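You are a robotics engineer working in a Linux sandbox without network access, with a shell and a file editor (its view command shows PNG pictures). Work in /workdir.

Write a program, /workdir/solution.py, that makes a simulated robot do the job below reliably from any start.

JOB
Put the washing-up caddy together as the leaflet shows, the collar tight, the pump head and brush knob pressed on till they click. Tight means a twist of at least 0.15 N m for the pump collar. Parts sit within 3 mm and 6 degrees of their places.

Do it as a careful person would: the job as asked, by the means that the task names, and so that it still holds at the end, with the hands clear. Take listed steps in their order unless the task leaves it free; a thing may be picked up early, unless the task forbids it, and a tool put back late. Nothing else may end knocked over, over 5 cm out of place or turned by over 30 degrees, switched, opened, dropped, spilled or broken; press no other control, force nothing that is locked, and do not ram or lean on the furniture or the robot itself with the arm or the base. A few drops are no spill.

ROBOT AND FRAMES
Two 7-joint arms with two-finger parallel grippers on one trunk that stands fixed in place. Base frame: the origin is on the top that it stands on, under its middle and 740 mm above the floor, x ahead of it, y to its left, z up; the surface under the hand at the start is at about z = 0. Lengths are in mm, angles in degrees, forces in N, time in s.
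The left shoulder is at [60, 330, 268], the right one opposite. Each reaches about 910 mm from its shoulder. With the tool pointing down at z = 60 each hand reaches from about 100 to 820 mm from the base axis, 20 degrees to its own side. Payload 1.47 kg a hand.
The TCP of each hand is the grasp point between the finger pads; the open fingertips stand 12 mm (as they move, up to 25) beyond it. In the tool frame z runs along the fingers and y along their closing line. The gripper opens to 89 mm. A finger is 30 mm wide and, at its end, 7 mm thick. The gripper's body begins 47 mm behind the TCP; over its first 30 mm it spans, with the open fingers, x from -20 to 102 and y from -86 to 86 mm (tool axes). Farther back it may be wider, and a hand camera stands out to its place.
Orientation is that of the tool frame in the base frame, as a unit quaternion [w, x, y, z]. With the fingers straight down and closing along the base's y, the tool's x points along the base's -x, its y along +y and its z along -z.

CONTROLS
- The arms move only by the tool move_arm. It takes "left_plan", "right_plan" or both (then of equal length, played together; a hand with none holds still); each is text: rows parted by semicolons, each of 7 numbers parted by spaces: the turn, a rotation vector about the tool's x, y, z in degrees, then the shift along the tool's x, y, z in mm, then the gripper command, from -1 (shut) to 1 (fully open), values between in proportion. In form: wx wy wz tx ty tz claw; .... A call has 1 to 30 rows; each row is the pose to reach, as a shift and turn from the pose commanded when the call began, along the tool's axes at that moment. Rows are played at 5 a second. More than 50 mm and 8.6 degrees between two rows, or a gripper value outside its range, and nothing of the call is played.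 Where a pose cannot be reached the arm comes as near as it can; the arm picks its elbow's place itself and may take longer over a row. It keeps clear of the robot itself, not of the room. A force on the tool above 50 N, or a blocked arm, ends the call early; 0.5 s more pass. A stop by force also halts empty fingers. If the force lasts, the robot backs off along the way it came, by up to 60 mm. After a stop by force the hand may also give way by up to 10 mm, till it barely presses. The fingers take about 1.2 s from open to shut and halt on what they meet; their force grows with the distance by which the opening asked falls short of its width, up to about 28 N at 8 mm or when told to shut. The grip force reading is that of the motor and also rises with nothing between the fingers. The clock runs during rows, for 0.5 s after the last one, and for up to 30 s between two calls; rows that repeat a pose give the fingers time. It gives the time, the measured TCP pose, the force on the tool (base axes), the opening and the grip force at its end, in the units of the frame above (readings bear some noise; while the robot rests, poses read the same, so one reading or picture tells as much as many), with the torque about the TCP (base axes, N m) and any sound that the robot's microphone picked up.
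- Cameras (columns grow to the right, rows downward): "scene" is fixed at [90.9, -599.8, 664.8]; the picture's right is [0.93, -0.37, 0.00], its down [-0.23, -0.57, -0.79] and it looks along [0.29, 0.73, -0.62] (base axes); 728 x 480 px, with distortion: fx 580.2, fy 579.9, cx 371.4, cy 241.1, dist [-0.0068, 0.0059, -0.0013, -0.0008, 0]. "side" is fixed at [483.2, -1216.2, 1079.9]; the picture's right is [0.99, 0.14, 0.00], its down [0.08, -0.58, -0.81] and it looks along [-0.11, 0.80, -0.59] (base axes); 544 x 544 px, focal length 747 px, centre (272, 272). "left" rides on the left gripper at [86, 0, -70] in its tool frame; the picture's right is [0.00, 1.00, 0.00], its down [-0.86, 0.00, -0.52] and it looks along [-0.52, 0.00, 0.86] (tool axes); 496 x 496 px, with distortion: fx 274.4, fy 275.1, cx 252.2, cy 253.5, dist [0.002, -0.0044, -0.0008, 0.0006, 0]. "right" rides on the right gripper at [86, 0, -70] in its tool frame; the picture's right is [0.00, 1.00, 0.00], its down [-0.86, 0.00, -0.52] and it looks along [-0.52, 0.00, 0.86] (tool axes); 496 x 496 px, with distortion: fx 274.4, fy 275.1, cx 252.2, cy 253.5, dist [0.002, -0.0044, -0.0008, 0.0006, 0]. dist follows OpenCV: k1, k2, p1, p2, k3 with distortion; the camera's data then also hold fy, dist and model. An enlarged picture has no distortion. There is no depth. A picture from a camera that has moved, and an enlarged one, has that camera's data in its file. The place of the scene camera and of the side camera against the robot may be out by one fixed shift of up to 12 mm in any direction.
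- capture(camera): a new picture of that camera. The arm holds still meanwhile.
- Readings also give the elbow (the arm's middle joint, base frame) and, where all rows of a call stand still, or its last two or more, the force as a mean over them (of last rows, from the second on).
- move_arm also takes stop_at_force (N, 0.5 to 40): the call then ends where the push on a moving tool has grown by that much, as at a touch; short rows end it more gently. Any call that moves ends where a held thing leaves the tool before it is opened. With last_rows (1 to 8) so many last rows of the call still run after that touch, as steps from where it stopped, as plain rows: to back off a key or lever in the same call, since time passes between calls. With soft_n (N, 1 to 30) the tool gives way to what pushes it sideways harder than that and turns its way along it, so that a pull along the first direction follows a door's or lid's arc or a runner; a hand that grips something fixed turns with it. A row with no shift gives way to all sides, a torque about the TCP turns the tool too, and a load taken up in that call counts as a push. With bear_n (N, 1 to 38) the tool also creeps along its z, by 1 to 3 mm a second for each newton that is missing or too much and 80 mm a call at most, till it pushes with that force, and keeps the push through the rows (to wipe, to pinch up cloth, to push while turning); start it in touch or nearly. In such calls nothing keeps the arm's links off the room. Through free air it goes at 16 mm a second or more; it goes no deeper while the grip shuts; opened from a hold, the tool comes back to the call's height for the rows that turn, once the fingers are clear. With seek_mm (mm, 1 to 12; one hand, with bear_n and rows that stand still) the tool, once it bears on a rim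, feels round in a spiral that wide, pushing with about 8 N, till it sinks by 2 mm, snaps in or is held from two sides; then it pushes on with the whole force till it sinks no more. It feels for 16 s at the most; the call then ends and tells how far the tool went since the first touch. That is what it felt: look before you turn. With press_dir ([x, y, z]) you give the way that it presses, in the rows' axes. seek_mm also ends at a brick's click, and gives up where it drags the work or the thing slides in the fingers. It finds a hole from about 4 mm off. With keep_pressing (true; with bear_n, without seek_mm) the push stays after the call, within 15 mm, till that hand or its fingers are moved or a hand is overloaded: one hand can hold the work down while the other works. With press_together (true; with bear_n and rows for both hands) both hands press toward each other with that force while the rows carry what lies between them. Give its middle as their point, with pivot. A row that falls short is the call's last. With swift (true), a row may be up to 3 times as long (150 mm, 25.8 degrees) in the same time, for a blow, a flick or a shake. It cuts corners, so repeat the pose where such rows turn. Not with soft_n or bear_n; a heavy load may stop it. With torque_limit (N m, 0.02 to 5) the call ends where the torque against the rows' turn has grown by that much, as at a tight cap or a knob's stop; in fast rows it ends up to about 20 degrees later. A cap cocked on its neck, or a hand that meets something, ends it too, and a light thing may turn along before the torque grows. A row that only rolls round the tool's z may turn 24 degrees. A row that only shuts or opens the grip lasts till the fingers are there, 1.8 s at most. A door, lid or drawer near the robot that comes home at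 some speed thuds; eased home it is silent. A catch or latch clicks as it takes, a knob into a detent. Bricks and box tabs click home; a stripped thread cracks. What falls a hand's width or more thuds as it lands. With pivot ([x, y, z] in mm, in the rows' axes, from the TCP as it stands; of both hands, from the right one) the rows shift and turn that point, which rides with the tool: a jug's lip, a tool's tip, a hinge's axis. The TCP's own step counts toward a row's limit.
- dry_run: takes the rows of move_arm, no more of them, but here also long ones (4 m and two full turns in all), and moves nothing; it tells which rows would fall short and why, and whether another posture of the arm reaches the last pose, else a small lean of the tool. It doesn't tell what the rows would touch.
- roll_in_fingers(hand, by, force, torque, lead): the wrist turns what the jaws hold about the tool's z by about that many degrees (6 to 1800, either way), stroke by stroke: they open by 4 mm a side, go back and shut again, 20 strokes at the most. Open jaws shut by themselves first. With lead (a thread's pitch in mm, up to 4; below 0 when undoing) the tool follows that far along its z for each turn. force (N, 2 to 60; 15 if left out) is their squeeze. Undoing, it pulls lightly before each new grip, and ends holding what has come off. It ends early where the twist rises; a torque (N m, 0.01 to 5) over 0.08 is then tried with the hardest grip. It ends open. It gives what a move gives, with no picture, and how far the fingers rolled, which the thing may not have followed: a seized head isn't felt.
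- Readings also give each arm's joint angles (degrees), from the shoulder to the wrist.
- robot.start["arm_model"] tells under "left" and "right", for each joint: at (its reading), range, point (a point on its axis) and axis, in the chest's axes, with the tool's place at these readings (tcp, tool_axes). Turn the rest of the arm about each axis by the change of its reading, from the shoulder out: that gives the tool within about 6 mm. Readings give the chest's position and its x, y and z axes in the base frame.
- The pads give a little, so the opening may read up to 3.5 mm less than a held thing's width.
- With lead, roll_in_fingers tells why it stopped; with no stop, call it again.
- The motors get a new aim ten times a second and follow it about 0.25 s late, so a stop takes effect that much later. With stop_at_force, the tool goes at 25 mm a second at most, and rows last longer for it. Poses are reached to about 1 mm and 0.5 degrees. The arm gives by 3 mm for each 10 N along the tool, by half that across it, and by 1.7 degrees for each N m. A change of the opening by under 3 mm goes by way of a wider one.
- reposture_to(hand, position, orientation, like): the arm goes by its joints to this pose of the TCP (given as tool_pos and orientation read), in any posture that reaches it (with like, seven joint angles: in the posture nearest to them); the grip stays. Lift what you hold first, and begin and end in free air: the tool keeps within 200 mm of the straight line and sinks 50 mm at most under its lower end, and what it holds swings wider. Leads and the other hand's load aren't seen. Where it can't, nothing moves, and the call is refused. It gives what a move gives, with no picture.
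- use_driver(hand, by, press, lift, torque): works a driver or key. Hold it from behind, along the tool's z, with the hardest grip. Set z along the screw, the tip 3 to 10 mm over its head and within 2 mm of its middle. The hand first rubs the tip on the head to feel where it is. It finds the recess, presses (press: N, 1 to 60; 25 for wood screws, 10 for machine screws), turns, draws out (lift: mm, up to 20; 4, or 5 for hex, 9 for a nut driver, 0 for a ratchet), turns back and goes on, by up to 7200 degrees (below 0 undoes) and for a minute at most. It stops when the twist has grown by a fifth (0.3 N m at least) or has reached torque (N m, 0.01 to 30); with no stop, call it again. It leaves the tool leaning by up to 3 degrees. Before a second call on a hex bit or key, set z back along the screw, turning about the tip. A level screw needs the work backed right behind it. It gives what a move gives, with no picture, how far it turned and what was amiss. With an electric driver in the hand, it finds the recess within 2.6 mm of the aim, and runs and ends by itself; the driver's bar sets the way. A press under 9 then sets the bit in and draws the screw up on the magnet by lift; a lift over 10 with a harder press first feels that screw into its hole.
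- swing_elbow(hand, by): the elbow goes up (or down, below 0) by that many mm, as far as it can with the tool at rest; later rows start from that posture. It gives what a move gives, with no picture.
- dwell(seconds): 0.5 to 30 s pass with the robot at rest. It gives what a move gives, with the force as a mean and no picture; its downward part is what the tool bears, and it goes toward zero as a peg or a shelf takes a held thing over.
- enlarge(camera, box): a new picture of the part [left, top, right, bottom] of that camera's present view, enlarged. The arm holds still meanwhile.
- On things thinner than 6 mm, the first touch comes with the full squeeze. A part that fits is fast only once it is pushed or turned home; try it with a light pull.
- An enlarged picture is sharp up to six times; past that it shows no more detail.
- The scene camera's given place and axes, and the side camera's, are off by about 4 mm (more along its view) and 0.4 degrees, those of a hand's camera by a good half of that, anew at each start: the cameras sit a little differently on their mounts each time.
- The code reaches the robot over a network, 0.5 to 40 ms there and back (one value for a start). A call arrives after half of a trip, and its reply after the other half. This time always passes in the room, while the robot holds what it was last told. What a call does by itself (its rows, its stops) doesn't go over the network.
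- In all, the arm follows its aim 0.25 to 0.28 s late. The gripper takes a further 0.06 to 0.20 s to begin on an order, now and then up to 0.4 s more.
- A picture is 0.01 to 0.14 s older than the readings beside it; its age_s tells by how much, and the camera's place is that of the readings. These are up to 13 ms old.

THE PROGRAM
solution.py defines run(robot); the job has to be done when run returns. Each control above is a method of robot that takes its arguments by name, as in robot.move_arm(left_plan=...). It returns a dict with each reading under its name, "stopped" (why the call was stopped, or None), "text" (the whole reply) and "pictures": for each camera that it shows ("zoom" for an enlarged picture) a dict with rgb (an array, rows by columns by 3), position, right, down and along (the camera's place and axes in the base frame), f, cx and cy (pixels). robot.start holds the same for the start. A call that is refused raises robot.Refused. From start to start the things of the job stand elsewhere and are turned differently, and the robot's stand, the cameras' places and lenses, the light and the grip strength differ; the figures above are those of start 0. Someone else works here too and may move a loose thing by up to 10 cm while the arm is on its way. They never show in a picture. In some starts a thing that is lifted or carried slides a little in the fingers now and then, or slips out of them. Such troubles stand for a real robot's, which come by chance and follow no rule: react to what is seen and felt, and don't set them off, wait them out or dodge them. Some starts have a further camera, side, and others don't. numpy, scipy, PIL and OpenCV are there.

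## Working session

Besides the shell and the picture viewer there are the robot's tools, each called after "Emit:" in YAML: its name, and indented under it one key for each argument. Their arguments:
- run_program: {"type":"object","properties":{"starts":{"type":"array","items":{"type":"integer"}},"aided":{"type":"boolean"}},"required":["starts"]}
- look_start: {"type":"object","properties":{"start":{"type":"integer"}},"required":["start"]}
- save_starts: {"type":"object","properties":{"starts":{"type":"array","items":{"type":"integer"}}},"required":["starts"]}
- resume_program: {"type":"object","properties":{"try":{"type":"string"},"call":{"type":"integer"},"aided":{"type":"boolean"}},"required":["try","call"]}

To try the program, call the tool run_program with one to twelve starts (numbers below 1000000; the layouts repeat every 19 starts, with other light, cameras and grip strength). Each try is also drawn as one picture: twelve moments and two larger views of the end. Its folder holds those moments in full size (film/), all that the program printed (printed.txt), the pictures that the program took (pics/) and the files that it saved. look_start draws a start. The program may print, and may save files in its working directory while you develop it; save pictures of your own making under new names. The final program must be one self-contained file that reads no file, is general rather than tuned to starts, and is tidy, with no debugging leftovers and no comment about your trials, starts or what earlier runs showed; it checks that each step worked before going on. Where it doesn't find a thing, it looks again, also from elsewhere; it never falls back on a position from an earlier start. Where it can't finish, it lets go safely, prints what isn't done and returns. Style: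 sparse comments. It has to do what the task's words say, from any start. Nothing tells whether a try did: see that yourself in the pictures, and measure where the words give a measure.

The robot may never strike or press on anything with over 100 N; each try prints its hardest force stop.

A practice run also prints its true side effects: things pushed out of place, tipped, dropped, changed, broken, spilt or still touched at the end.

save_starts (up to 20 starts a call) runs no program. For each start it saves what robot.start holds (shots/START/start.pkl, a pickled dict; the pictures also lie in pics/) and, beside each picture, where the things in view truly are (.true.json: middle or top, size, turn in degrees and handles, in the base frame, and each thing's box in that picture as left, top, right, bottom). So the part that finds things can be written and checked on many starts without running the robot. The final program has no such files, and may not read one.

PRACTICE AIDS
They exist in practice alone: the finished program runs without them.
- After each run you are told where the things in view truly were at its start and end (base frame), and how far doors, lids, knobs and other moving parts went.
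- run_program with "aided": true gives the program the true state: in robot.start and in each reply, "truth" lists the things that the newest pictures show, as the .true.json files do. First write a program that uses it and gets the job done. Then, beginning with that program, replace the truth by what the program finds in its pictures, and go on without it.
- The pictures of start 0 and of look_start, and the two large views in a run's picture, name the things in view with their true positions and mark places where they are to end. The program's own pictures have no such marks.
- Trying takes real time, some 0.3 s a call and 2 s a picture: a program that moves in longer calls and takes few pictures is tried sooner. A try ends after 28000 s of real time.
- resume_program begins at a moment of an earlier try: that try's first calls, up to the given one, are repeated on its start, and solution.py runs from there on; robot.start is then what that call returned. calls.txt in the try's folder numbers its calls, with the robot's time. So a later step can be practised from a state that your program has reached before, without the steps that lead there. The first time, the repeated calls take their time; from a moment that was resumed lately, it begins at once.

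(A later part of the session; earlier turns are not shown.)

```bash
cd /workdir; cat src/10_geom.py src/20_kin.py src/25_solid.py src/30_mesh.py src/40_things.py
```

```text
import collections
import functools
import itertools

import cv2
import numpy as np
from scipy import ndimage
from scipy.optimize import least_squares
from scipy.sparse.csgraph import dijkstra
from scipy.spatial.transform import Rotation

X, Y, Z = np.eye(3)
HANDS = ('left', 'right')


# ---------------------------------------------------------------- geometry

def dot(a, b):
    return np.einsum('...i,...i', a, b)


def cross(a, b):
    a, b = np.asarray(a), np.asarray(b)
    return a.take([1, 2, 0], -1) * b.take([2, 0, 1], -1) - a.take([2, 0, 1], -1) * b.take([1, 2, 0], -1)


def length(v):
    return np.sqrt(dot(v, v))


def unit(v):
    v = np.asarray(v, float)
    return v / (length(v)[..., None] + 1e-12)


def rot(axis, degrees):
    """Rotation matrices about one axis, for one angle or an array of them."""
    a = np.radians(np.asarray(degrees, float))[..., None, None]
    k = cross(np.eye(3), unit(axis))
    return np.eye(3) + np.sin(a) * k + (1 - np.cos(a)) * (k @ k)


def rotvec(R):
    return Rotation.from_matrix(R).as_rotvec(degrees=True)


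def from_rotvec(w):
    return Rotation.from_rotvec(w, degrees=True).as_matrix()


def pose(p=(0, 0, 0), R=np.eye(3)):
    p, R = np.asarray(p, float), np.asarray(R, float)
    T = np.zeros(np.broadcast_shapes(p.shape[:-1], R.shape[:-2]) + (4, 4))
    T[..., :3, :3], T[..., :3, 3], T[..., 3, 3] = R, p, 1
    return T


def turn(axis, degrees):
    return pose(R=rot(axis, degrees))


def inv(T):
    R = np.swapaxes(T[..., :3, :3], -1, -2)
    return pose(-(R @ T[..., :3, 3:])[..., 0], R)


def apply(T, points):
    return np.asarray(points, float) @ np.swapaxes(T[..., :3, :3], -1, -2) + (
        T[..., None, :3, 3] if T.ndim > 2 else T[:3, 3])


def shifted(T, v):
    return pose(T[..., :3, 3] + v, T[..., :3, :3])


def angle(a, b):
    return np.degrees(np.arccos(np.clip(np.sum(unit(a) * unit(b), -1), -1, 1)))


def wrap(degrees, period=360):
    return (degrees + period / 2) % period - period / 2


def heading(v):
    return np.degrees(np.arctan2(v[1], v[0]))


def align(a, b):
    """The smallest rotation that takes direction a to direction b."""
    axis = cross(a, b)
    if length(axis) < 1e-9:
        axis = cross(a, [0.6, 0.64, 0.48])
    return rot(axis, angle(a, b))


def gap(A, B):
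    """Distance and angle between two poses."""
    return length(A[:3, 3] - B[:3, 3]), length(rotvec(A[:3, :3].T @ B[:3, :3]))


def between(A, B, s):
    return pose(A[:3, 3] + s * (B[:3, 3] - A[:3, 3]), A[:3, :3] @ from_rotvec(s * rotvec(A[:3, :3].T @ B[:3, :3])))


def about(point, R):
    """Turns about a point."""
    return pose(point - R @ point, R)


def lattice(*axes):
    return np.stack(np.meshgrid(*axes, indexing='ij'), -1).reshape(-1, len(axes))


def steps(half, step):
    return np.arange(-int(half / step), int(half / step) + 1) * step


def orthonormal(R):
    u, _, vt = np.linalg.svd(R)
    return u @ vt


DOWN = np.diag([-1.0, 1.0, -1.0])
CAMERA = pose([85.8, 0, -70.6], from_rotvec([-24.4, -24.4, 87.6]))


# ---------------------------------------------------------------- kinematics

def swing(axis, a, b):
    """The turn about axis that brings a nearest to b."""
    along = (a @ axis) * (b @ axis)
    return np.degrees(np.arctan2(cross(a, b) @ axis, np.sum(a * b, -1) - along))


def swing_twice(u, v, a, b, sign):
    """Turns about the square axes u and v (v first) that take a to b, and where they exist."""
    a, b = unit(a), unit(b)
    rest = 1 - (b @ u) ** 2 - (a @ v) ** 2
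    c = (b @ u)[..., None] * u + (a @ v)[..., None] * v + (sign * np.sqrt(np.abs(rest)))[..., None] * cross(u, v)
    return swing(u, c, b), swing(v, a, c), rest > 0


class Chain:
    """One arm as seven screw axes in the base frame."""

    def __init__(self, model, chest):
        self.zero = np.array(model['at'], float)
        self.low, self.high = np.array(model['range'], float).T
        self.points = apply(chest, model['point'])
        self.axes = unit(np.array(model['axis']) @ chest[:3, :3].T)
        self.tool = chest @ pose(model['tcp'], orthonormal(np.array(model['tool_axes']).T))
        self.shoulder, self.elbow, self.wrist = self.points[[1, 3, 5]]
        self.twists = pose(cross(self.points, self.axes), cross(np.eye(3), self.axes[:, None])) - np.diag([0, 0, 0, 1])

    def joint(self, i, change):
        a = np.radians(change)[..., None, None]
        return np.eye(4) + np.sin(a) * self.twists[i] + (1 - np.cos(a)) * (self.twists[i] @ self.twists[i])

    def links(self, q):
        turns = self.joint(slice(7), np.asarray(q, float) - self.zero)
        return list(itertools.accumulate(np.moveaxis(turns, -3, 0), np.matmul))

    def forward(self, q):
        return self.links(q)[-1] @ self.tool

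    def jacobian(self, q):
        """The tool's pose, and how it changes with each joint."""
        links = np.stack(self.links(q), -3)
        tool = links[..., 6, :, :] @ self.tool
        axes = dot(links[..., :3, :3], self.axes[:, None])
        points = dot(links[..., :3, :3], self.points[:, None]) + links[..., :3, 3]
        shift = np.radians(cross(axes, tool[..., None, :3, 3] - points))
        return tool, np.swapaxes(np.concatenate([shift, axes], -1), -1, -2)

    def postures(self, T, step=5.0):
        """All postures that reach T, sampled along the last joint."""
        last = np.repeat(np.arange(self.low[6] + 2, self.high[6], step) - self.zero[6], 4)
        wrist_sign, shoulder_sign = np.resize([1, -1], len(last)), np.resize([1, 1, -1, -1], len(last))
        A = T @ inv(self.tool) @ self.joint(6, -last)
        reach = length(apply(A, [self.wrist])[:, 0] - self.shoulder)
        axis = self.axes[3]
        upper, fore = self.shoulder - self.elbow, self.wrist - self.elbow
        cos = (upper @ upper + fore @ fore - reach ** 2) / (2 * length(upper) * length(fore))
        now = swing(axis, upper, fore)
        d4 = np.sign(now) * np.degrees(np.arccos(np.clip(cos, -1, 1))) - now
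        a = apply(inv(A), [self.shoulder])[:, 0] - self.wrist
        b = apply(self.joint(3, -d4), [self.shoulder])[:, 0] - self.wrist
        d5, d6, ok = swing_twice(self.axes[4], self.axes[5], a, b, wrist_sign)
        R = A[:, :3, :3] @ np.swapaxes(rot(axis, d4) @ rot(self.axes[4], d5) @ rot(self.axes[5], d6), 1, 2)
        d1, d2, ok2 = swing_twice(self.axes[0], self.axes[1], np.tile(self.axes[2], (len(last), 1)),
                                  R @ self.axes[2], shoulder_sign)
        R = np.swapaxes(rot(self.axes[0], d1) @ rot(self.axes[1], d2), 1, 2) @ R
        d3 = swing(self.axes[2], axis, R @ axis)
        middle = (self.low + self.high) / 2
        q = middle + wrap(np.stack([d1, d2, d3, d4, d5, d6, last], 1) + self.zero - middle)
        return q[ok & ok2 & (np.abs(cos) < 1) & (self.margin(q) > 0)]

    def margin(self, q):
        return np.minimum(q - self.low, self.high - q).min(-1)

    def follow(self, q, T, steps=4):
        """The postures that the least joint motion leads to when the tool goes straight to T."""
        q = np.array(q, float)
        for left in list(range(steps, 0, -1)) + [1]:
            now, J = self.jacobian(q)
            error = np.concatenate([(T - now)[..., :3, 3], rotvec((T @ inv(now))[..., :3, :3])], -1) / left
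            Jt = np.swapaxes(J, -1, -2)
            q = q + (Jt @ np.linalg.solve(J @ Jt + 1e-3 * np.eye(6), error[..., None]))[..., 0]
        return q


# ---------------------------------------------------------------- collision shapes

class Solids:
    """Convex pieces, each a box swept by a disc in its xy plane and by a ball."""

    def __init__(self, frames=np.zeros((0, 4, 4)), sizes=()):
        self.frames, self.sizes = np.asarray(frames, float), np.reshape(sizes, (-1, 5)).astype(float)
        self.half = self.sizes[:, :3] + self.sizes[:, 3:4] * [1, 1, 0] + self.sizes[:, 4:]

    def __add__(self, other):
        lead = np.broadcast_shapes(self.frames.shape[:-3], other.frames.shape[:-3])
        frames = [np.broadcast_to(s.frames, lead + s.frames.shape[-3:]) for s in (self, other)]
        return Solids(np.concatenate(frames, -3), np.vstack([self.sizes, other.sizes]))

    def at(self, T):
        return Solids(T[..., None, :, :] @ self.frames, self.sizes)

    def grown(self, by):
        return Solids(self.frames, self.sizes + [0, 0, 0, 0, by])

    def clearance(self, other, limit=40.0):
        """A lower bound of the distance to the other solids, for each placing of these."""
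        lead = self.frames.shape[:-3]
        if not self.frames.size or not other.frames.size:
            return np.full(lead, float(limit))
        mine = self.frames.reshape(-1, len(self.sizes), 4, 4)
        local = np.moveaxis(apply(inv(other.frames), mine[..., :3, 3].reshape(-1, 3)), 0, 1)
        far = length(np.maximum(np.abs(local) - other.half, 0)).reshape(len(mine), -1, len(other.sizes))
        k, i, j = np.nonzero(far < length(self.half)[:, None] + limit)
        result = np.full(len(mine), float(limit))
        np.minimum.at(result, k, separation(inv(other.frames)[j] @ mine[k, i], self.sizes[i], other.sizes[j]))
        return result.reshape(lead)

    def hides(self, eye, points):
        """Which of the points are out of sight from eye; the camera's own housing does not count."""
        back = inv(self.frames)
        start = apply(back, [eye])
        run = apply(back, points) - start + 1e-9
        a, b = (-self.half[:, None] - start) / run, (self.half[:, None] - start) / run
        enter = np.maximum(np.minimum(a, b).max(2), 30 / length(points - eye))
        leave = np.minimum(np.maximum(a, b).min(2), 1)
        i, j = np.nonzero(enter < leave)
        share = enter[i, j, None] + (leave - enter)[i, j, None] * np.linspace(0, 1, 7)
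        out = np.maximum(np.abs(start[i] + share[..., None] * run[i, j, None]) - self.sizes[i, None, :3], 0)
        across = np.maximum(np.hypot(out[..., 0], out[..., 1]) - self.sizes[i, 3:4], 0)
        hidden = np.zeros(len(points), bool)
        hidden[j[(np.hypot(across, out[..., 2]) <= self.sizes[i, 4:] + 1e-6).any(1)]] = True
        return hidden


def separation(T, a, b):
    """The widest gap along a few axes between pieces a, placed at T, and pieces b at the origin."""
    R, p = T[:, :3, :3], T[:, :3, 3]
    own = np.swapaxes(R, 1, 2)
    near = p
    for _ in range(3):
        far = np.clip(near, -b[:, :3], b[:, :3])
        near = p + np.einsum('nij,nj->ni', R, np.clip(np.einsum('nij,nj->ni', own, far - p), -a[:, :3], a[:, :3]))
    link = near - far
    round_a = link - own[:, 2] * np.sum(link * own[:, 2], 1, keepdims=True)
    axes = unit(np.concatenate([own, np.broadcast_to(np.eye(3), own.shape),
                                cross(own[:, :, None], np.eye(3)).reshape(-1, 9, 3),
                                np.stack([link, link * [1, 1, 0], round_a], 1)], 1) + 1e-9)
    width = 0
    for n, size in ((np.abs(axes @ R), a), (np.abs(axes), b)):
        width = width + (n @ size[:, :3, None])[..., 0] + np.hypot(n[..., 0], n[..., 1]) * size[:, 3:4] + size[:, 4:]
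    return (np.abs(axes @ p[..., None])[..., 0] - width).max(1)


def box(low, high, corner=0.0):
    half = np.abs(np.subtract(high, low)) / 2
    return Solids([pose(np.add(low, high) / 2)], [*(half - [corner, corner, 0]), corner, 0])


def drum(radius, low, high):
    return box([-radius, -radius, low], [radius, radius, high], radius)


def rod(a, b, radius):
    run = np.subtract(b, a)
    return Solids([pose(np.add(a, b) / 2, align(Z, run))], [0, 0, length(run) / 2, 0, radius])


def joined(solids):
    return sum(solids, Solids())


def tip_reach(opening):
    """How far the fingertips stand beyond the TCP."""
    return np.sqrt(55 ** 2 - (opening / 2 - 9) ** 2) - 30


@functools.lru_cache(None)
def finger_solids(opening):
    y, tip = opening / 2, tip_reach(opening)
    one = box([-15, y, tip - 42], [15, y + 7, tip]) + box([-10, y + 1, tip - 45], [10, y + 13, tip - 6])
    return one + one.at(turn(Z, 180))


@functools.lru_cache(None)
def palm_solids(opening):
    y, tip = opening / 2, tip_reach(opening)
    links = (box([-16, y + 3, tip - 56], [16, y + 20, tip - 36]) + box([-14, y - 2, -75], [14, y + 33, tip - 50])
             + box([-10, 30, -100], [10, 54 + 0.74 * y, -40 - 0.35 * y]))
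    return (links + links.at(turn(Z, 180)) + box([-21, -45, -100], [28, 45, -46], 8)
            + box([-37, -51, -152], [38, 51, -90], 22) + box([-57, -18, -119], [-30, 18, -78])
            + box([-15, -15, -30], [15, 15, 0]).at(CAMERA) + rod([90, 0, -85], [37, 0, -120], 9)
            + box([-39, -54, -182], [39, 54, -150], 30))


def hand_solids(opening):
    return finger_solids(round(opening)) + palm_solids(round(opening))


def link_solids(chain):
    """Solids for the links that follow some of the joints, as they stand at the chain's zero."""
    point, axis = chain.points, chain.axes
    fore, down = axis[4] * np.sign(axis[4] @ (point[5] - point[3])), chain.tool[:3, 2]
    return {1: rod(point[1] - 60 * axis[1], point[1] + 60 * axis[1], 60) + rod(point[1], point[2], 62),
            3: rod(point[3] - 55 * axis[3], point[3] + 55 * axis[3], 62) + rod(point[3], point[5] - 240 * fore, 60),
            4: rod(point[5] - 260 * fore, point[5] - 150 * fore, 48)
            + rod(point[5] - 150 * fore - 15 * axis[5], point[5] - 55 * axis[5], 46)
            + rod(point[5] - 55 * axis[5], point[5] + 10 * axis[5], 44),
            5: rod(point[6] - 65 * down, point[6] - 110 * down, 42) + rod(point[5], point[6] - 90 * down, 42)}


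# ---------------------------------------------------------------- shapes

def loft(rings, bottom=True, top=True):
    """Triangles through rings of equally many points, listed from bottom to top, anticlockwise."""
    rings = np.asarray(rings, float)
    n, m = rings.shape[:2]
    i, j = np.meshgrid(np.arange(n - 1), np.arange(m), indexing='ij')
    a, b = (i * m + j).ravel(), (i * m + (j + 1) % m).ravel()
    k = np.arange(1, m - 1)
    faces = [np.stack([a, b, b + m], 1), np.stack([a, b + m, a + m], 1)]
    faces += bottom * [np.stack([0 * k, k + 1, k], 1)] + top * [np.stack([0 * k, k, k + 1], 1) + (n - 1) * m]
    return rings.reshape(-1, 3)[np.concatenate(faces)]


def lathe(profile, closed=True, sides=24):
    a = np.arange(sides) * 2 * np.pi / sides
    k = 2 / (1 + np.cos(np.pi / sides))
    return loft([np.stack([k * r * np.cos(a), k * r * np.sin(a), z + 0 * a], 1) for r, z in profile], closed, closed)


def outline(half_x, half_y, corner, z):
    a = np.radians([0, 30, 60, 90]) if corner else np.zeros(1)
    return np.concatenate([np.stack([sx * (half_x - corner) + corner * np.cos(a + k * np.pi / 2),
                                     sy * (half_y - corner) + corner * np.sin(a + k * np.pi / 2), z + 0 * a], 1)
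                           for k, (sx, sy) in enumerate([(1, 1), (-1, 1), (-1, -1), (1, -1)])])


def block(low, high, corner=0.0, edge=0.0, top=True):
    """A box with rounded upright edges (corner) and rounded top and bottom edges (edge)."""
    middle, half = np.add(low, high) / 2, np.subtract(high, low) / 2
    a = np.radians([0, 30, 60, 90]) if edge else np.zeros(1)
    levels = list(zip(edge * (1 - np.sin(a)), half[2] - edge * (1 - np.cos(a))))
    levels = [(inset, -z) for inset, z in levels] + levels[::-1]
    return middle + loft([outline(half[0] - inset, half[1] - inset, corner and max(corner - inset, 0.05), z)
                          for inset, z in levels], top=top)


def tube(path, radius, sides=12):
    """A round bar along a path in the yz plane."""
    path = np.asarray(path, float)
    legs = unit(np.diff(path, axis=0))
    across = cross(unit(np.vstack([legs[:1], legs]) + np.vstack([legs, legs[-1:]])), X)
    a = np.arange(sides)[:, None] * 2 * np.pi / sides
    return loft([p + radius * (np.cos(a) * X + np.sin(a) * n) for p, n in zip(path, across)])


class Mesh:
    """Triangles, and the edges among them that show in a picture: creases and outlines."""

    def __init__(self, *pieces, marks=(), crease=40):
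        triangles = np.concatenate(pieces)
        self.vertices, faces = np.unique(np.round(triangles.reshape(-1, 3), 4), axis=0, return_inverse=True)
        self.faces = faces.reshape(-1, 3)
        self.normals = unit(cross(triangles[:, 1] - triangles[:, 0], triangles[:, 2] - triangles[:, 0]))
        self.planes = dot(self.normals, triangles[:, 0])
        pairs = np.sort(self.faces[:, [[0, 1], [1, 2], [2, 0]]].reshape(-1, 2), 1)
        order = np.lexsort(pairs.T)
        same = np.flatnonzero((pairs[order[1:]] == pairs[order[:-1]]).all(1))
        sides = np.stack([order[same], order[same + 1]], 1) // 3
        bend = angle(self.normals[sides[:, 0]], self.normals[sides[:, 1]])
        self.edges = self.vertices[pairs[order[same]][bend > 1]]
        self.sides, self.sharp = sides[bend > 1], bend[bend > 1] > crease
        self.marks = np.concatenate([np.stack([m, np.roll(m, -1, 0)], 1) for m in marks] or [np.zeros((0, 2, 3))])
        self.middle = (self.vertices.min(0) + self.vertices.max(0)) / 2
        self.radius = length(self.vertices - self.middle).max()

    def facing(self, eye):
        return self.normals @ eye > self.planes

    def hides(self, eye, points, slack=0.4):
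        """Which of the points lie behind this shape, seen from eye."""
        front = self.facing(eye)
        corners = (self.vertices - eye)[self.faces[front]]
        walls = unit(cross(corners[:, [1, 2, 0]], corners)).astype(np.float32)
        ways = unit(points - eye)
        inside = ways.astype(np.float32) @ walls.transpose(1, 2, 0) > -1e-6
        i, j = np.nonzero(inside[0] & inside[1] & inside[2])
        normals = self.normals[front][j]
        under = self.planes[front][j] - dot(points[i], normals)
        hidden = np.zeros(len(points), bool)
        hidden[i[under > slack * np.maximum(-dot(ways[i], normals), 0.25)]] = True
        return hidden

    def contour(self, eye, count):
        """Up to count visible edge points, and their directions."""
        front = self.facing(eye)[self.sides]
        rim = front[:, 0] != front[:, 1]
        shown = rim | self.sharp & front[:, 0]
        edges = np.concatenate([self.edges[shown], self.marks])
        runs = edges[:, 1] - edges[:, 0]
        lengths = length(cross(runs, unit(edges[:, 0] - eye))) + 1e-9
        ends = np.cumsum(lengths)
        at = (np.arange(count) + 0.5) * ends[-1] / count
        k = np.searchsorted(ends, at)
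        points = edges[k, 1] - runs[k] * ((ends[k] - at) / lengths[k])[:, None]
        seen = ~self.hides(eye, points)
        return points[seen], unit(runs[k][seen])


# ---------------------------------------------------------------- things

class Thing:
    """A rigid thing, with z up from its foot.

    period: the turn about z after which it looks the same, 0 if it is round.
    tint: its colour against the table's, as in View.tinted; mark: where that shows, if not at its middle.
    rests: the directions that may point up when it lies still, each with how deep it then sits in its support.
    """

    def __init__(self, name, mesh, solids, period=360, tint=None, mark=None, rests=((Z, 0),)):
        self.name, self.mesh, self.solids, self.period, self.rests = name, mesh, solids, period, rests
        self.tint, self.mark = tint, mesh.middle if mark is None else mark
        self.pose, self.sure = None, False

    @property
    def middle(self):
        return apply(self.pose, self.mesh.middle)

    @property
    def twins(self):
        return turn(Z, np.arange(0, 360, self.period or 15))

    def nearest_twin(self, T, like):
        R = T[:3, :3].T @ like[:3, :3]
        spin = np.degrees(np.arctan2(R[1, 0] - R[0, 1], R[0, 0] + R[1, 1]))
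        return T @ turn(Z, spin - wrap(spin, self.period) if self.period else spin)


class Part(Thing):
    """A thing to be fitted.

    seat: where it belongs, in the base's frame. parent: what it goes into or onto.
    entry: how far it goes in; snug: how much of that is a close fit, if not all.
    holds: lines on it that the pads may take between them, as (width, one end, other end, closing directions).
    handles: the like, good for lifting it but not for fitting it. flat: whether the pads lie on flat faces.
    push: the force that takes it home. thread: how far it is then screwed down.
    """

    def __init__(self, *shape, seat, parent, entry, holds, handles=(), flat=False, snug=None, push=12, thread=0, **looks):
        super().__init__(*shape, **looks)
        self.seat, self.parent, self.entry, self.snug = seat, parent, entry, snug or entry
        self.holds, self.handles, self.flat, self.push, self.thread = holds, handles, flat, push, thread
        self.clicks = push >= CLICK
        self.fitted = self.tight = False


TEAL, AMBER = (-0.38, -0.32, 0.13, -1.2, 1.0), (0.4, 0.42, 0.36, -1.4, 0.6)
BLACK, BRIGHT = (-0.18, -0.28, 0.13, -3.0, -0.1), (-0.18, -0.27, 0.13, -0.7, 2.0)
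CLOTHS = (0.54, -0.22, 0.16, -2.0, 1.0), (-0.01, 0.6, 0.2, -2.0, 1.0)
ROW = -9.3
CLICK = 22


def slab(half_x, half_y, low, high, at=(0, 0)):
    return [at[0] - half_x, at[1] - half_y, low], [at[0] + half_x, at[1] + half_y, high]


def make_base():
    pieces, solids = [block(*slab(117.5, 52, 0, 35), 2, 2, top=False)], Solids()
    for x, half_x, half_y, floor, low, high in ((-80, 26.65, 26.65, 11, -117.5, -47), (0, 41.9, 30.9, 21, -47, 47),
                                                (80, 25.75, 25.75, 23, 47, 117.5)):
        rim = outline((high - low) / 2, 52, 0, 35) + (low + high) / 2 * X
        pieces.append(loft([np.clip(rim, [-115.5, -50, 0], [115.5, 50, 35])]
                           + [outline(half_x, half_y, 0, z) + [x, ROW, 0] for z in (35, floor)], bottom=False))
        solids += (box([low, -52, 0], [high, 52, floor]) + box([low, -52, 0], [x - half_x, 52, 35])
                   + box([x + half_x, -52, 0], [high, 52, 35]) + box([low, -52, 0], [high, ROW - half_y, 35])
                   + box([low, ROW + half_y, 0], [high, 52, 35]))
    holes = [rot(Z, np.arange(0, 360, 30)) @ [3.2, 0, 35] + [x, 37.7, 0] for x in (-35, 95)]
    return Thing('base', Mesh(*pieces, marks=holes), solids, tint=TEAL)


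def make_fixtures():
    easel = np.array([[0, -96, 0], [0, 96, 0], [0, 60, 265]])
    face = box([-210, 0, 0], [210, 30, length(easel[2] - easel[0])]).at(pose(easel[0], align(Z, easel[2] - easel[0])))
    leaflet = Thing('leaflet', Mesh(loft([easel - 210 * X, easel + 210 * X])),
                    face + box([-210, -60, 0], [210, 96, 60]) + box([-210, -10, 0], [210, 96, 145])
                    + box([-210, 60, 0], [210, 96, 265]))
    card, stand, thick = slab(85, 110, 0, 14), slab(19, 19, 14, 48, (40, 55.5)), slab(85, 110, 0, 24)
    return (make_base(), leaflet, Thing('pump packing', Mesh(block(*card), block(*stand)), box(*card) + box(*stand)),
            Thing('rail packing', Mesh(block(*thick)), box(*thick), period=180))


def make_parts(base):
    """The parts in the leaflet's order."""
    body = slab(25.7, 25.7, 0, 82)
    neck = lathe([(11.8, 82), (11.8, 96), (9.1, 96), (8.3, 94.5), (8.3, 82.5)])
    bottle = Part('bottle', Mesh(block(*body, 2.8, 2.8), neck), box(*body, 2.8) + drum(12, 82, 96),
                  period=90, tint=AMBER, rests=[(Z, 0), (X, 0)], seat=pose([-80, ROW, 11]), parent=base, entry=24,
                  flat=True, holds=[(51.4, 52 * Z, 79 * Z, [Y]), (51.4, 25 * Z, 52 * Z, [Y])])

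    profile = [(2.6, 0), (2.6, 54.7), (7.4, 62.4), (7.4, 86), (11, 86), (11, 88.6), (6.05, 88.6), (6.05, 104),
               (3.45, 104), (3.45, 111), (2.3, 112.5)]
    pump = Part('pump', Mesh(lathe(profile)), drum(2.6, 0, 55) + drum(7.4, 55, 86) + drum(11, 86, 88.6)
                + drum(6.05, 88.6, 104) + drum(3.45, 104, 112.5),
                period=0, tint=BLACK, mark=100 * Z, rests=[(Z, 30), ((1, 0, 0.1), 0)], seat=pose([-80, ROW, 21]),
                parent=bottle, entry=86, snug=26, holds=[(12.1, 90 * Z, 104 * Z, [Y]), (14.8, 63 * Z, 84 * Z, [Y])])

    profile = [(6.76, 15), (12.5, 15), (12.5, 1), (13.5, 0), (16.1, 0), (16.1, 17), (6.76, 17), (6.76, 15)]
    collar = Part('collar', Mesh(lathe(profile, closed=False)), drum(16.1, 0, 17),
                  period=0, tint=BLACK, rests=[(Z, 0), (-Z, 0), (X, 0)], seat=pose([-80, ROW, 103]), parent=pump,
                  entry=31, snug=7, push=0, thread=8.5, holds=[(32.2, 0 * Z, 17 * Z, [Y])])

    profile = [(3.7, 8), (3.7, 1), (4.9, 0), (8.45, 0), (8.45, 8.8), (11, 11.9), (11, 20.8), (8.9, 23)]
    spout, around = ([9, -3.1, 14.9], [29.7, 3.1, 19.8]), rot(Z, np.arange(15, 360, 30)) @ Y
    head = Part('pump head', Mesh(lathe(profile), block(*spout)), drum(8.45, 0, 10) + drum(11, 10, 23) + box(*spout),
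                tint=BLACK, mark=12 * Z, rests=[(Z, 0), (-Z, 0), ((-0.26, 1, 0), 0), ((-0.26, -1, 0), 0)],
                seat=pose([-80, ROW, 124.5]), parent=pump, entry=9, push=CLICK,
                holds=[(22, 11.9 * Z, 20.8 * Z, around), (16.9, 0 * Z, 8.8 * Z, around)],
                handles=[(4.9, [13, 0, 17.3], [29, 0, 17.3], [Z])])

    fins = [([-32.5, -23.8, x - 1.3], [-1, 23.8, x + 1.3], 5.5) for x in (-34, 0, 34)]
    runners = [slab(41, 2.7, 0, 4.8, (0, y)) for y in (-27.3, 27.3)]
    grate = Part('grate', Mesh(*[block(*fin) @ rot(Y, 90).T for fin in fins], *[block(*runner) for runner in runners]),
                 joined([box(*fin).at(turn(Y, 90)) for fin in fins] + [box(*runner) for runner in runners]),
                 period=180, tint=BRIGHT, rests=[(Z, 0), (-Z, 0), ((0, 1, 0.26), 0), ((1, 0, 0.25), 0)],
                 seat=pose([0, ROW, 21]), parent=base, entry=14, flat=True,
                 holds=[(2.6, 12 * Z, 32 * Z, [X]), (70.6, 12 * Z, 32 * Z, [X])])

    profile = [(25, 0), (22.6, 18), (23.5, 18), (23.5, 28.7), (22.3, 31), (5.95, 31), (5.95, 38.4), (4.9, 40)]
    brush = Part('brush head', Mesh(lathe(profile)),
                 drum(25, 0, 6) + drum(24.2, 6, 11) + drum(23.5, 11, 31) + drum(6, 31, 40),
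                 period=0, rests=[(Z, 0), ((1, 0, 0.05), 0), ((0.5, 0, -1), 0), (-Z, 0)], seat=pose([80, ROW, 23]),
                 parent=base, entry=12, holds=[(47, 18 * Z, 29 * Z, [Y])])

    profile = [(13, 0), (13, 8), (11, 12), (18, 17.1), (18, 28.1), (13.9, 34.2), (6, 37)]
    knob = Part('knob', Mesh(lathe(profile), crease=60), drum(13, 0, 11) + drum(18, 11, 32) + drum(14, 32, 37),
                period=0, rests=[(Z, 0), ((1, 0, 0.3), 0), (-Z, 0)], seat=pose([80, ROW, 54]), parent=brush, entry=9,
                push=CLICK, holds=[(36, 17 * Z, 28 * Z, [Y])])

    half = np.array([65 * Y] + [[0, 51.4, 109.1] + rot(X, a) @ Y * 13.6 for a in range(0, 91, 18)])
    bar = np.array([[0, -12, 122.7], [0, 12, 122.7]])
    rail = Part('rail', Mesh(tube(np.vstack([half, half[::-1] * [1, -1, 1]]), 3)),
                rod(*bar * [1, 5, 1], 3) + rod([0, 65, 3], [0, 65, 120], 3) + rod([0, -65, 3], [0, -65, 120], 3),
                period=180, rests=[(Z, 20), (X, 0)], seat=pose([30, 37.7, 15], rot(Z, 90)), parent=base, entry=20,
                holds=[(6, *bar, rot(Y, np.arange(-90, 91, 30)) @ X), (6, [0, 65, 60], [0, 65, 84], [Y, -Y])])
    return [bottle, pump, collar, head, grate, brush, knob, rail]
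```

```bash
cd /workdir; cat src/50_vision.py src/55_scene.py
```

```text
# ---------------------------------------------------------------- pictures

CHANNELS = np.array([[0.33, 0.33, 0.33], [1.2, -1.2, 0], [0, 1.2, -1.2]], np.float32)


def sample(image, pixels, border=cv2.BORDER_CONSTANT):
    return cv2.remap(image, pixels.astype(np.float32), None, cv2.INTER_LINEAR, borderMode=border)


def octave(pixels):
    return 2 ** (round(2 * np.log2(max(pixels, 1))) / 2)


class View:
    """A picture from a hand's camera, and the parts of the robot that stood in its way."""

    def __init__(self, picture, arm, blinds):
        self.rgb, self.f, self.centre = picture['rgb'], picture['f'], np.array([picture['cx'], picture['cy']])
        self.given = pose(picture['position'], orthonormal(np.transpose([picture[k] for k in ('right', 'down', 'along')])))
        self.arm, self.blinds = arm, blinds

    @property
    def pose(self):
        return self.arm.offset @ self.given @ self.arm.mount

    @property
    def eye(self):
        return self.pose[:3, 3]

    def project(self, points):
        T = self.pose
        seen = (points - T[:3, 3]) @ T[:3, :3]
        return seen[..., :2] / np.maximum(seen[..., 2:], 1) * self.f + self.centre, seen[..., 2]

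    def normals(self, points, directions):
        along = unit(self.project(points + 0.01 * directions)[0] - self.project(points)[0])
        return along[:, ::-1] * [1, -1]

    def frames(self, points, margin=2):
        pixels, depth = self.project(points)
        return (depth > 30) & (pixels > margin).all(-1) & (pixels < np.array(self.rgb.shape[1::-1]) - 1 - margin).all(-1)

    def shows(self, points, others):
        """Which of the points are in the picture and hidden neither by the robot nor by the other things."""
        shown = self.frames(points)
        if shown.any():
            shown[shown] = ~self.blinds.hides(self.eye, points[shown])
        for other in others:
            eye, local = apply(inv(other.pose), self.eye), apply(inv(other.pose), points)
            near = shown & (length(cross(unit(local - eye), other.mesh.middle - eye)) < other.mesh.radius)
            if near.any():
                shown[near] = ~other.mesh.hides(eye, local[near])
        return shown

    def contour(self, thing, T, count, others):
        points, directions = thing.mesh.contour(apply(inv(T), self.eye), count)
        shown = self.shows(apply(T, points), others)
        return points[shown], directions[shown]

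    @functools.lru_cache(24)
    def smooth(self, pixels):
        return cv2.GaussianBlur(self.rgb.astype(np.float32), (0, 0), 0.6 * pixels)

    @functools.lru_cache(60)
    def grain(self, pixels):
        """Edges within that distance, as the cosine and sine of twice their normal's angle; and a plane of ones."""
        fine = max(1.0, pixels / 2)
        image = np.log(self.smooth(fine) + 20) @ CHANNELS.T
        dx, dy = (cv2.Sobel(image, -1, *way, scale=fine / 4) for way in ((1, 0), (0, 1)))
        tensor = np.dstack([(dx * dx - dy * dy).sum(2), 2 * (dx * dy).sum(2), (dx * dx + dy * dy).sum(2)])
        tensor = cv2.GaussianBlur(tensor, (0, 0), 0.7 * pixels)
        tensor[..., :2] /= tensor[..., 2:] + 0.09 ** 2
        tensor[..., 2] = 1
        return tensor

    def colours(self):
        logs = np.log(self.smooth(1.5) + 4)
        return np.dstack([logs[..., 0] - logs[..., 1], logs[..., 1] - logs[..., 2], logs.mean(2)])

    @functools.lru_cache(40)
    def tinted(self, tint):
        """How many pixels away the tint is: log red/green, log green/blue, their spread, least and most log brightness."""
        colours = self.colours() - self.arm.table_colour
        near = length(colours[..., :2] - tint[:2]) < tint[2]
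        near &= (colours[..., 2] > tint[3]) & (colours[..., 2] < tint[4])
        return cv2.distanceTransform(1 - near.astype(np.uint8), cv2.DIST_L2, 3)

    def edges(self, points, directions, reach):
        """The picture's edges within reach of these: their pixels, normals and weights."""
        pixels, depth = self.project(points)
        normals = self.normals(points, directions)
        span = reach * self.f / np.median(depth)
        step = max(0.7, span / 8)
        count = max(3, int(np.ceil(span / step))) + 1
        across = np.arange(-count - 1, count + 2)
        along = np.array([-1.5, 0, 1.5]) * max(step, 1)
        grid = (pixels[:, None, None] + normals[:, None, None] * (across * step)[:, None, None]
                + (normals[:, ::-1] * [1, -1])[:, None, None] * along[:, None])
        profile = sample(self.smooth(octave(step)), grid.reshape(len(points), -1, 2), cv2.BORDER_REPLICATE)
        profile = profile.reshape(len(points), -1, 3, 3).mean(2)
        slope = length((profile[:, 2:] - profile[:, :-2]) @ CHANNELS.T) / (profile.mean((1, 2))[:, None] + 25)
        a, b, c = slope[:, :-2], slope[:, 1:-1], slope[:, 2:]
        peak = (b >= a) & (b > c)
        offset = across[2:-2] + np.where(peak, 0.5 * (a - c) / np.minimum(a - 2 * b + c, -1e-9), 0)
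        strength = peak * b / (b + 0.12)
        best = np.arange(len(points)), np.argmax(strength * np.exp(-0.5 * (offset / (0.6 * count)) ** 2), 1)
        return pixels + normals * (offset[best] * step)[:, None], normals, strength[best]


def doubled(normals):
    return np.stack([normals[:, 0] ** 2 - normals[:, 1] ** 2, 2 * normals[:, 0] * normals[:, 1]], 1)


# ---------------------------------------------------------------- fitting shapes to pictures

FREE = np.diag(1 / np.array([8, 8, 8, 15, 15, 15]) ** 2)
RESTING = np.diag(1 / np.array([8, 8, 0.05, 0.1, 0.1, 15]) ** 2)


def refine(thing, T, views, others, stiffness=FREE, reach=3.0):
    """The pose near T at which the thing's edges lie best on the pictures' edges."""
    middle = apply(T, thing.mesh.middle)
    start, change = T, np.zeros(6)
    for now in np.maximum(reach * np.array([1, 0.8, 0.6, 0.45, 0.3, 0.2, 0.15]), 0.6):
        rows = []
        for view in views:
            points, directions = view.contour(thing, T, 160, others)
            if len(points) < 5:
                continue
            points, directions = apply(T, points), directions @ T[:3, :3].T
            found, normals, weight = view.edges(points, directions, now)
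            pixels, depth = view.project(points)
            push = np.c_[normals, -np.sum(normals * (pixels - view.centre), 1) / view.f] @ view.pose[:3, :3].T
            rows.append(np.c_[push, np.radians(cross(points - middle, push)),
                              np.sum((found - pixels) * normals, 1) * depth / view.f, weight,
                              np.maximum(now / 5, 0.5 * depth / view.f)])
        if not rows:
            break
        rows = np.vstack(rows)
        J, (miss, weight, noise) = rows[:, :6], rows[:, 6:].T
        trust = weight / (4 * noise) ** 2
        for _ in range(4):
            step = np.linalg.solve(J.T @ (J * trust[:, None]) + stiffness, J.T @ (trust * miss) - stiffness @ change)
            trust = weight / ((4 * noise) ** 2 + 16 * (miss - J @ step) ** 2)
        change = change + step
        T = pose(middle + change[:3], from_rotvec(change[3:])) @ shifted(start, -middle)
    return T


def agreement(thing, T, views, others):
    """How well the thing's edges at T show in the pictures, from 0 to 1."""
    total = count = 0
    for view in views:
        points, directions = view.contour(thing, T, 120, others)
        if len(points):
            points, directions = apply(T, points), directions @ T[:3, :3].T
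            pixels, depth = view.project(points)
            grain = sample(view.grain(octave(0.6 * view.f / np.median(depth))), pixels[None])[0]
            total += np.sum(grain[:, :2] * doubled(view.normals(points, directions)))
            count += len(points)
    return total / (count + 10)


def match(thing, views, shapes, spots, step, others):
    """A rough agreement for each of the poses (shapes), shifted to each of the spots, which lie near each other."""
    sums = np.zeros((len(shapes), len(spots), 2), np.float32)
    centre = spots.mean(0)
    middles = spots + apply(shapes[0], thing.mesh.middle)
    close, small = np.ptp(spots, axis=0).max() < 12 * step, thing.mesh.radius < 70
    for view in views:
        scale = view.f / max(np.median(view.project(middles)[1]), 100)
        if small and not close:
            shown = view.shows(middles, others)
        else:
            shown = view.frames(middles, -(1.0 if close else 0.3) * thing.mesh.radius * scale)
        if not shown.any():
            continue
        grain, camera = view.grain(octave(0.6 * step * scale)), view.pose
        lens = np.array([[view.f, 0, view.centre[0]], [0, view.f, view.centre[1]], Z]) @ camera[:3, :3].T
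        shifts = (lens @ (spots[shown] - centre).T).astype(np.float32)
        for k, T in enumerate(shifted(shapes, centre)):
            if close:
                points, directions = view.contour(thing, T, 60 if small else 120, others)
            else:
                points, directions = thing.mesh.contour(apply(inv(T), camera[:3, 3]), 44 if small else 70)
            if not len(points):
                continue
            points, directions = apply(T, points), directions @ T[:3, :3].T
            u, v, w = shifts[:, :, None] + (lens @ (points - camera[:3, 3]).T).astype(np.float32)[:, None]
            found = cv2.remap(grain, u / np.abs(w), v / np.abs(w), cv2.INTER_NEAREST)
            weights = np.zeros((len(points), 3, 2), np.float32)
            weights[:, :2, 0], weights[:, 2, 1] = doubled(view.normals(points, directions)), 1
            sums[k, shown] += found.reshape(len(found), -1) @ weights.reshape(-1, 2)
    return sums[..., 0] / (sums[..., 1] + 25)


def best_fits(thing, views, others, guesses, stiffness, reach, count):
    """Refines the best few of the scored poses, unlike ones and four a place at most; gives them scored anew."""
    chosen, corners = [], thing.mesh.vertices[::7]
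    for _, T in sorted(guesses, key=lambda guess: -guess[0]):
        apart = [np.abs(apply(thing.nearest_twin(other, T) - T, corners)).max() for other in chosen]
        beside = sum(length(apply(other - T, thing.mesh.middle)) < thing.mesh.radius for other in chosen)
        if min(apart, default=np.inf) > 2 * reach and beside < 4:
            chosen.append(T)
            if len(chosen) == count:
                break
    fits = [refine(thing, T, views, others, stiffness, reach) for T in chosen]
    return sorted([(agreement(thing, T, views, others), T) for T in fits], key=lambda fit: -fit[0])


def peaks(scores, shapes, spots, count=30):
    flat = np.argsort(scores, axis=None)[-count:]
    return [(scores[k, i], shifted(shapes[k], spots[i])) for k, i in zip(*np.unravel_index(flat, scores.shape))]


def track(thing, T, views, others, offsets, step, turns=(np.eye(4),), stiffness=FREE):
    """The score and pose of a thing that is near T, give or take the offsets and turns."""
    shapes = np.array(turns) @ T
    guesses = peaks(match(thing, views, shapes, offsets, step, others), shapes, offsets, 200)
    return best_fits(thing, views, others, [(1, T)] + guesses, stiffness, 1.2 * step, 4)[0]


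def calibrate(arms, base, views, others):
    """Corrects the hand cameras' places so that their pictures of the base agree; gives the mean miss that is left."""
    start, sightings = base.pose, []
    for view in views:
        score, T = track(base, start, [view], others, lattice(*3 * [steps(7, 1.75)]), 1.75)
        if score > 0.35:
            points, directions = view.contour(base, T, 400, others)
            sightings.append((view, points, *view.edges(apply(T, points), directions @ T[:3, :3].T, 0.5)))
    if any(sum(seen[0].arm is arm for seen in sightings) < 2 for arm in arms):
        return np.inf
    spread = np.r_[50, 50, 50, np.tile([2, 2, 4, 0.4, 0.4, 0.4, 0.6, 0.6, 0.6, 0.05, 0.05, 0.05], len(arms))]

    def misses(x):
        base.pose = start @ pose([x[0], x[1], 0], rot(Z, x[2]))
        for arm, (shift, twist, offset, lean) in zip(arms, x[3:].reshape(-1, 4, 3)):
            arm.mount = pose(shift, from_rotvec(twist))
            arm.offset = shifted(about(start[:3, 3], from_rotvec(lean)), offset)
        parts = []
        for view, points, found, normals, weight in sightings:
            pixels, depth = view.project(apply(base.pose, points))
            parts.append(dot(found - pixels, normals) * depth / view.f * weight)
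        return np.concatenate(parts)

    def residuals(x, trust):
        return np.r_[misses(x) * trust, x / spread]

    x, trust = np.zeros(len(spread)), 1.0
    for noise in (1.0, 0.3, 0.2):
        x = least_squares(residuals, x, x_scale=spread, args=(trust,), max_nfev=6).x
        trust = 1 / np.hypot(noise, misses(x)) / 4
    return np.abs(misses(x)).mean()


# ---------------------------------------------------------------- what is on the table

TABLE = np.array([[40, -640], [640, 640]])
TOP = box([-400, -900, -200], [1200, 900, 0])
STAND = (rod([0, 0, 0], [-110, 0, 900], 25) + drum(50, 0, 45) + box([-95, -30, 0], [70, 30, 112])
         + box([-400, 730, 0], [1200, 900, 1200]) + box([-400, -900, 0], [1200, -730, 1200]))


def tint_share(tint, views, points, within, others):
    """Of the views that show each point, the share in which the tint is within that distance of it."""
    near = np.zeros((len(views), len(points)), bool)
    for view, row in zip(views, near):
        framed = view.frames(points)
        pixels, depth = view.project(points[framed])
        columns, rows = np.round(pixels).astype(int).T
        row[framed] = view.tinted(tint)[rows, columns] * depth / view.f <= within
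    share = near.any(0).astype(float)
    some = np.flatnonzero(share)
    shown = np.array([view.shows(points[some], others) for view in views])
    share[some] = (shown & near[:, some]).sum(0) / np.maximum(shown.sum(0), 1)
    return share


def spun(thing, ups, step):
    """Orientations with each of the directions up, at all headings that look different."""
    yaw_step = min(30, np.degrees(1.4 * step / thing.mesh.radius))
    turns = []
    for up in unit(ups):
        span = (thing.period or 1) if abs(up[2]) > 0.999 else 360
        turns.append(rot(Z, np.linspace(0, span, int(np.ceil(span / yaw_step)), endpoint=False)) @ align(up, Z))
    return np.concatenate(turns)


def all_ups(thing, step):
    """Directions in the thing's frame, that many degrees apart, less those that look the same."""
    ups = []
    for tilt in np.arange(0, 180.1, step):
        count = int(thing.period * np.sin(np.radians(tilt)) / step) + 1
        ups += list(rot(Z, np.linspace(0, thing.period, count, endpoint=False)) @ rot(Y, tilt) @ Z)
    return ups


def standing(thing, turns):
    """Poses with these orientations, the mark over the origin and the lowest point level with it."""
    low = (turns[:, 2] @ thing.mesh.vertices.T).min(1)
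    return pose(-(turns @ thing.mark) * [1, 1, 0] - low[:, None] * Z, turns)


class Scene:
    def __init__(self):
        self.base, self.leaflet, *self.packings = self.fixtures = make_fixtures()
        self.parts = make_parts(self.base)
        self.cloths = Solids()

    def others(self, thing=None):
        return [other for other in (*self.fixtures, *self.parts)
                if other.sure and other is not thing and (self.base.sure or not getattr(other, 'fitted', False))]

    def solids(self, *but):
        return joined(other.solids.at(other.pose) for other in self.others() if other not in but)

    def ceiling(self, *but):
        """The room that things may take up whose places are not known."""
        unknown = [2 * thing.mesh.radius for thing in (*self.fixtures, *self.parts) if not thing.sure and thing not in but]
        solids = box([0, -900, 0], [900, 900, min(35 + max(unknown), 150)]) if unknown else Solids()
        if self.leaflet.sure:
            return solids + box([self.leaflet.pose[0, 3] + 96, -900, 0], [1200, 900, 1200])
        return solids + box([420, -900, 0], [1200, 900, 280]) + box([630, -900, 0], [1200, 900, 1200])

    def put(self, thing, T):
        """Notes where a thing is; the base takes the fitted parts along."""
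        if thing is self.base:
            for part in self.parts:
                if part.fitted:
                    part.pose = T @ inv(thing.pose) @ part.pose
        thing.pose, thing.sure = T, True

    def fit(self, part):
        seat = self.base.pose @ part.seat
        part.pose, part.fitted = pose([*part.pose[:2, 3], seat[2, 3] - part.thread], seat[:3, :3]), True

    def seat(self, part):
        """Where a part is to go, given how its parent stands."""
        T = self.base.pose @ part.seat
        if part.parent is not self.base:
            T[:2, 3] = part.parent.pose[:2, 3]
        return T

    def level(self, xy, thing):
        """The height of what a thing would stand on."""
        level = np.zeros(len(xy))
        for support in (self.base, *self.packings):
            if support.sure and isinstance(thing, Part):
                solids = support.solids.at(support.pose)
                for frame, half in zip(solids.frames, solids.half):
                    inside = np.abs(apply(inv(frame), np.c_[xy, level])[:, :2]) < half[:2] + 1
                    level = np.maximum(level, inside.all(1) * (frame[2, 3] + half[2]))
        return level

    def scan(self, thing, views, area, any_way=False):
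        """Scored poses in an area for a thing that rests as it mostly does, or that lies any way; best first."""
        others = self.others(thing)
        step = np.clip(thing.mesh.radius / 14, 3.0, 9.0) * (1.3 if any_way else 1)
        xy = lattice(*[np.arange(low, high, step) for low, high in np.transpose(area)])
        floor = np.c_[xy, self.level(xy, thing)]
        if any_way:
            groups = [(up, (-6, 0, 7)) for up in all_ups(thing, 22.5)]
        else:
            groups = [(up, (sink,)) for up, sink in thing.rests]
        guesses = []
        for up, sinks in groups:
            shapes = standing(thing, spun(thing, [up], step))
            if thing is self.leaflet:
                shapes = shapes[shapes[:, 0, 1] > 0.9]
            spots = np.vstack([floor - sink * Z for sink in sinks])
            if thing.tint:
                spots = spots[tint_share(thing.tint, views, spots + apply(shapes[0], thing.mark)[2] * Z, 7, others) > 0.6]
            tiles = np.floor((spots[:, :2] - area[0]) / (40 * step)) @ [1, 1000]
            for tile in np.unique(tiles):
                some = spots[tiles == tile]
                guesses += peaks(match(thing, views, shapes, some, step, others), shapes, some)
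        taken = self.solids(thing, self.base, *self.packings)
        guesses = sorted(guesses, key=lambda guess: -guess[0])[:600]
        if guesses:
            free = thing.solids.at(np.array([T for _, T in guesses])).clearance(taken, 0) > -6
            guesses = list(itertools.compress(guesses, free))
        return best_fits(thing, views, others, guesses, FREE if any_way else RESTING, step, 9)

    def on_seat(self, part, views):
        """The scored pose of a part that is in its seat or partly so."""
        seat = self.seat(part)
        offsets = lattice(steps(2, 2), steps(2, 2), np.arange(-part.thread, min(part.entry, 30) + 2, 2))
        turns = about(seat[:3, 3], rot(Z, steps(180 * (part.period == 360), 10)))
        return track(part, seat, views, self.others(part), offsets, 2.0, turns)

    def candidates(self, thing, views, area, any_way=False):
        fits = self.scan(thing, views, area, any_way)
        if isinstance(thing, Part) and not any_way and self.base.sure and getattr(thing.parent, 'fitted', True):
            xy = self.seat(thing)[:2, 3]
            if (xy > area[0] - 10).all() and (xy < area[1] + 10).all():
                fits.append(self.on_seat(thing, views))
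        return sorted(fits, key=lambda fit: -fit[0])

    def find_cloths(self, views):
        """Boxes round the garments, in two layers."""
        step, self.cloths = 8, Solids()
        axes = [np.arange(low, high, step) for low, high in ((0, 700), (-800, 800))]
        for tint, (z, top) in itertools.product(CLOTHS, ((12, 30), (42, 72))):
            points = lattice(*axes, [z])
            filled = tint_share(tint, views, points, 2, self.others()).reshape(len(axes[0]), -1) > 0.8
            labels, count = ndimage.label(ndimage.binary_opening(filled))
            for label in range(1, count + 1):
                cells = points[labels.ravel() == label]
                if len(cells) > 20:
                    frame = turn(Z, heading(np.linalg.svd(cells - cells.mean(0), full_matrices=False)[2][0]))
                    cells = apply(inv(frame), cells)
                    for piece in np.array_split(cells[np.argsort(cells[:, 0])], 3):
                        self.cloths += box([*piece.min(0)[:2] - 3, 0], [*piece.max(0)[:2] + 3, top], 8).at(frame)
```

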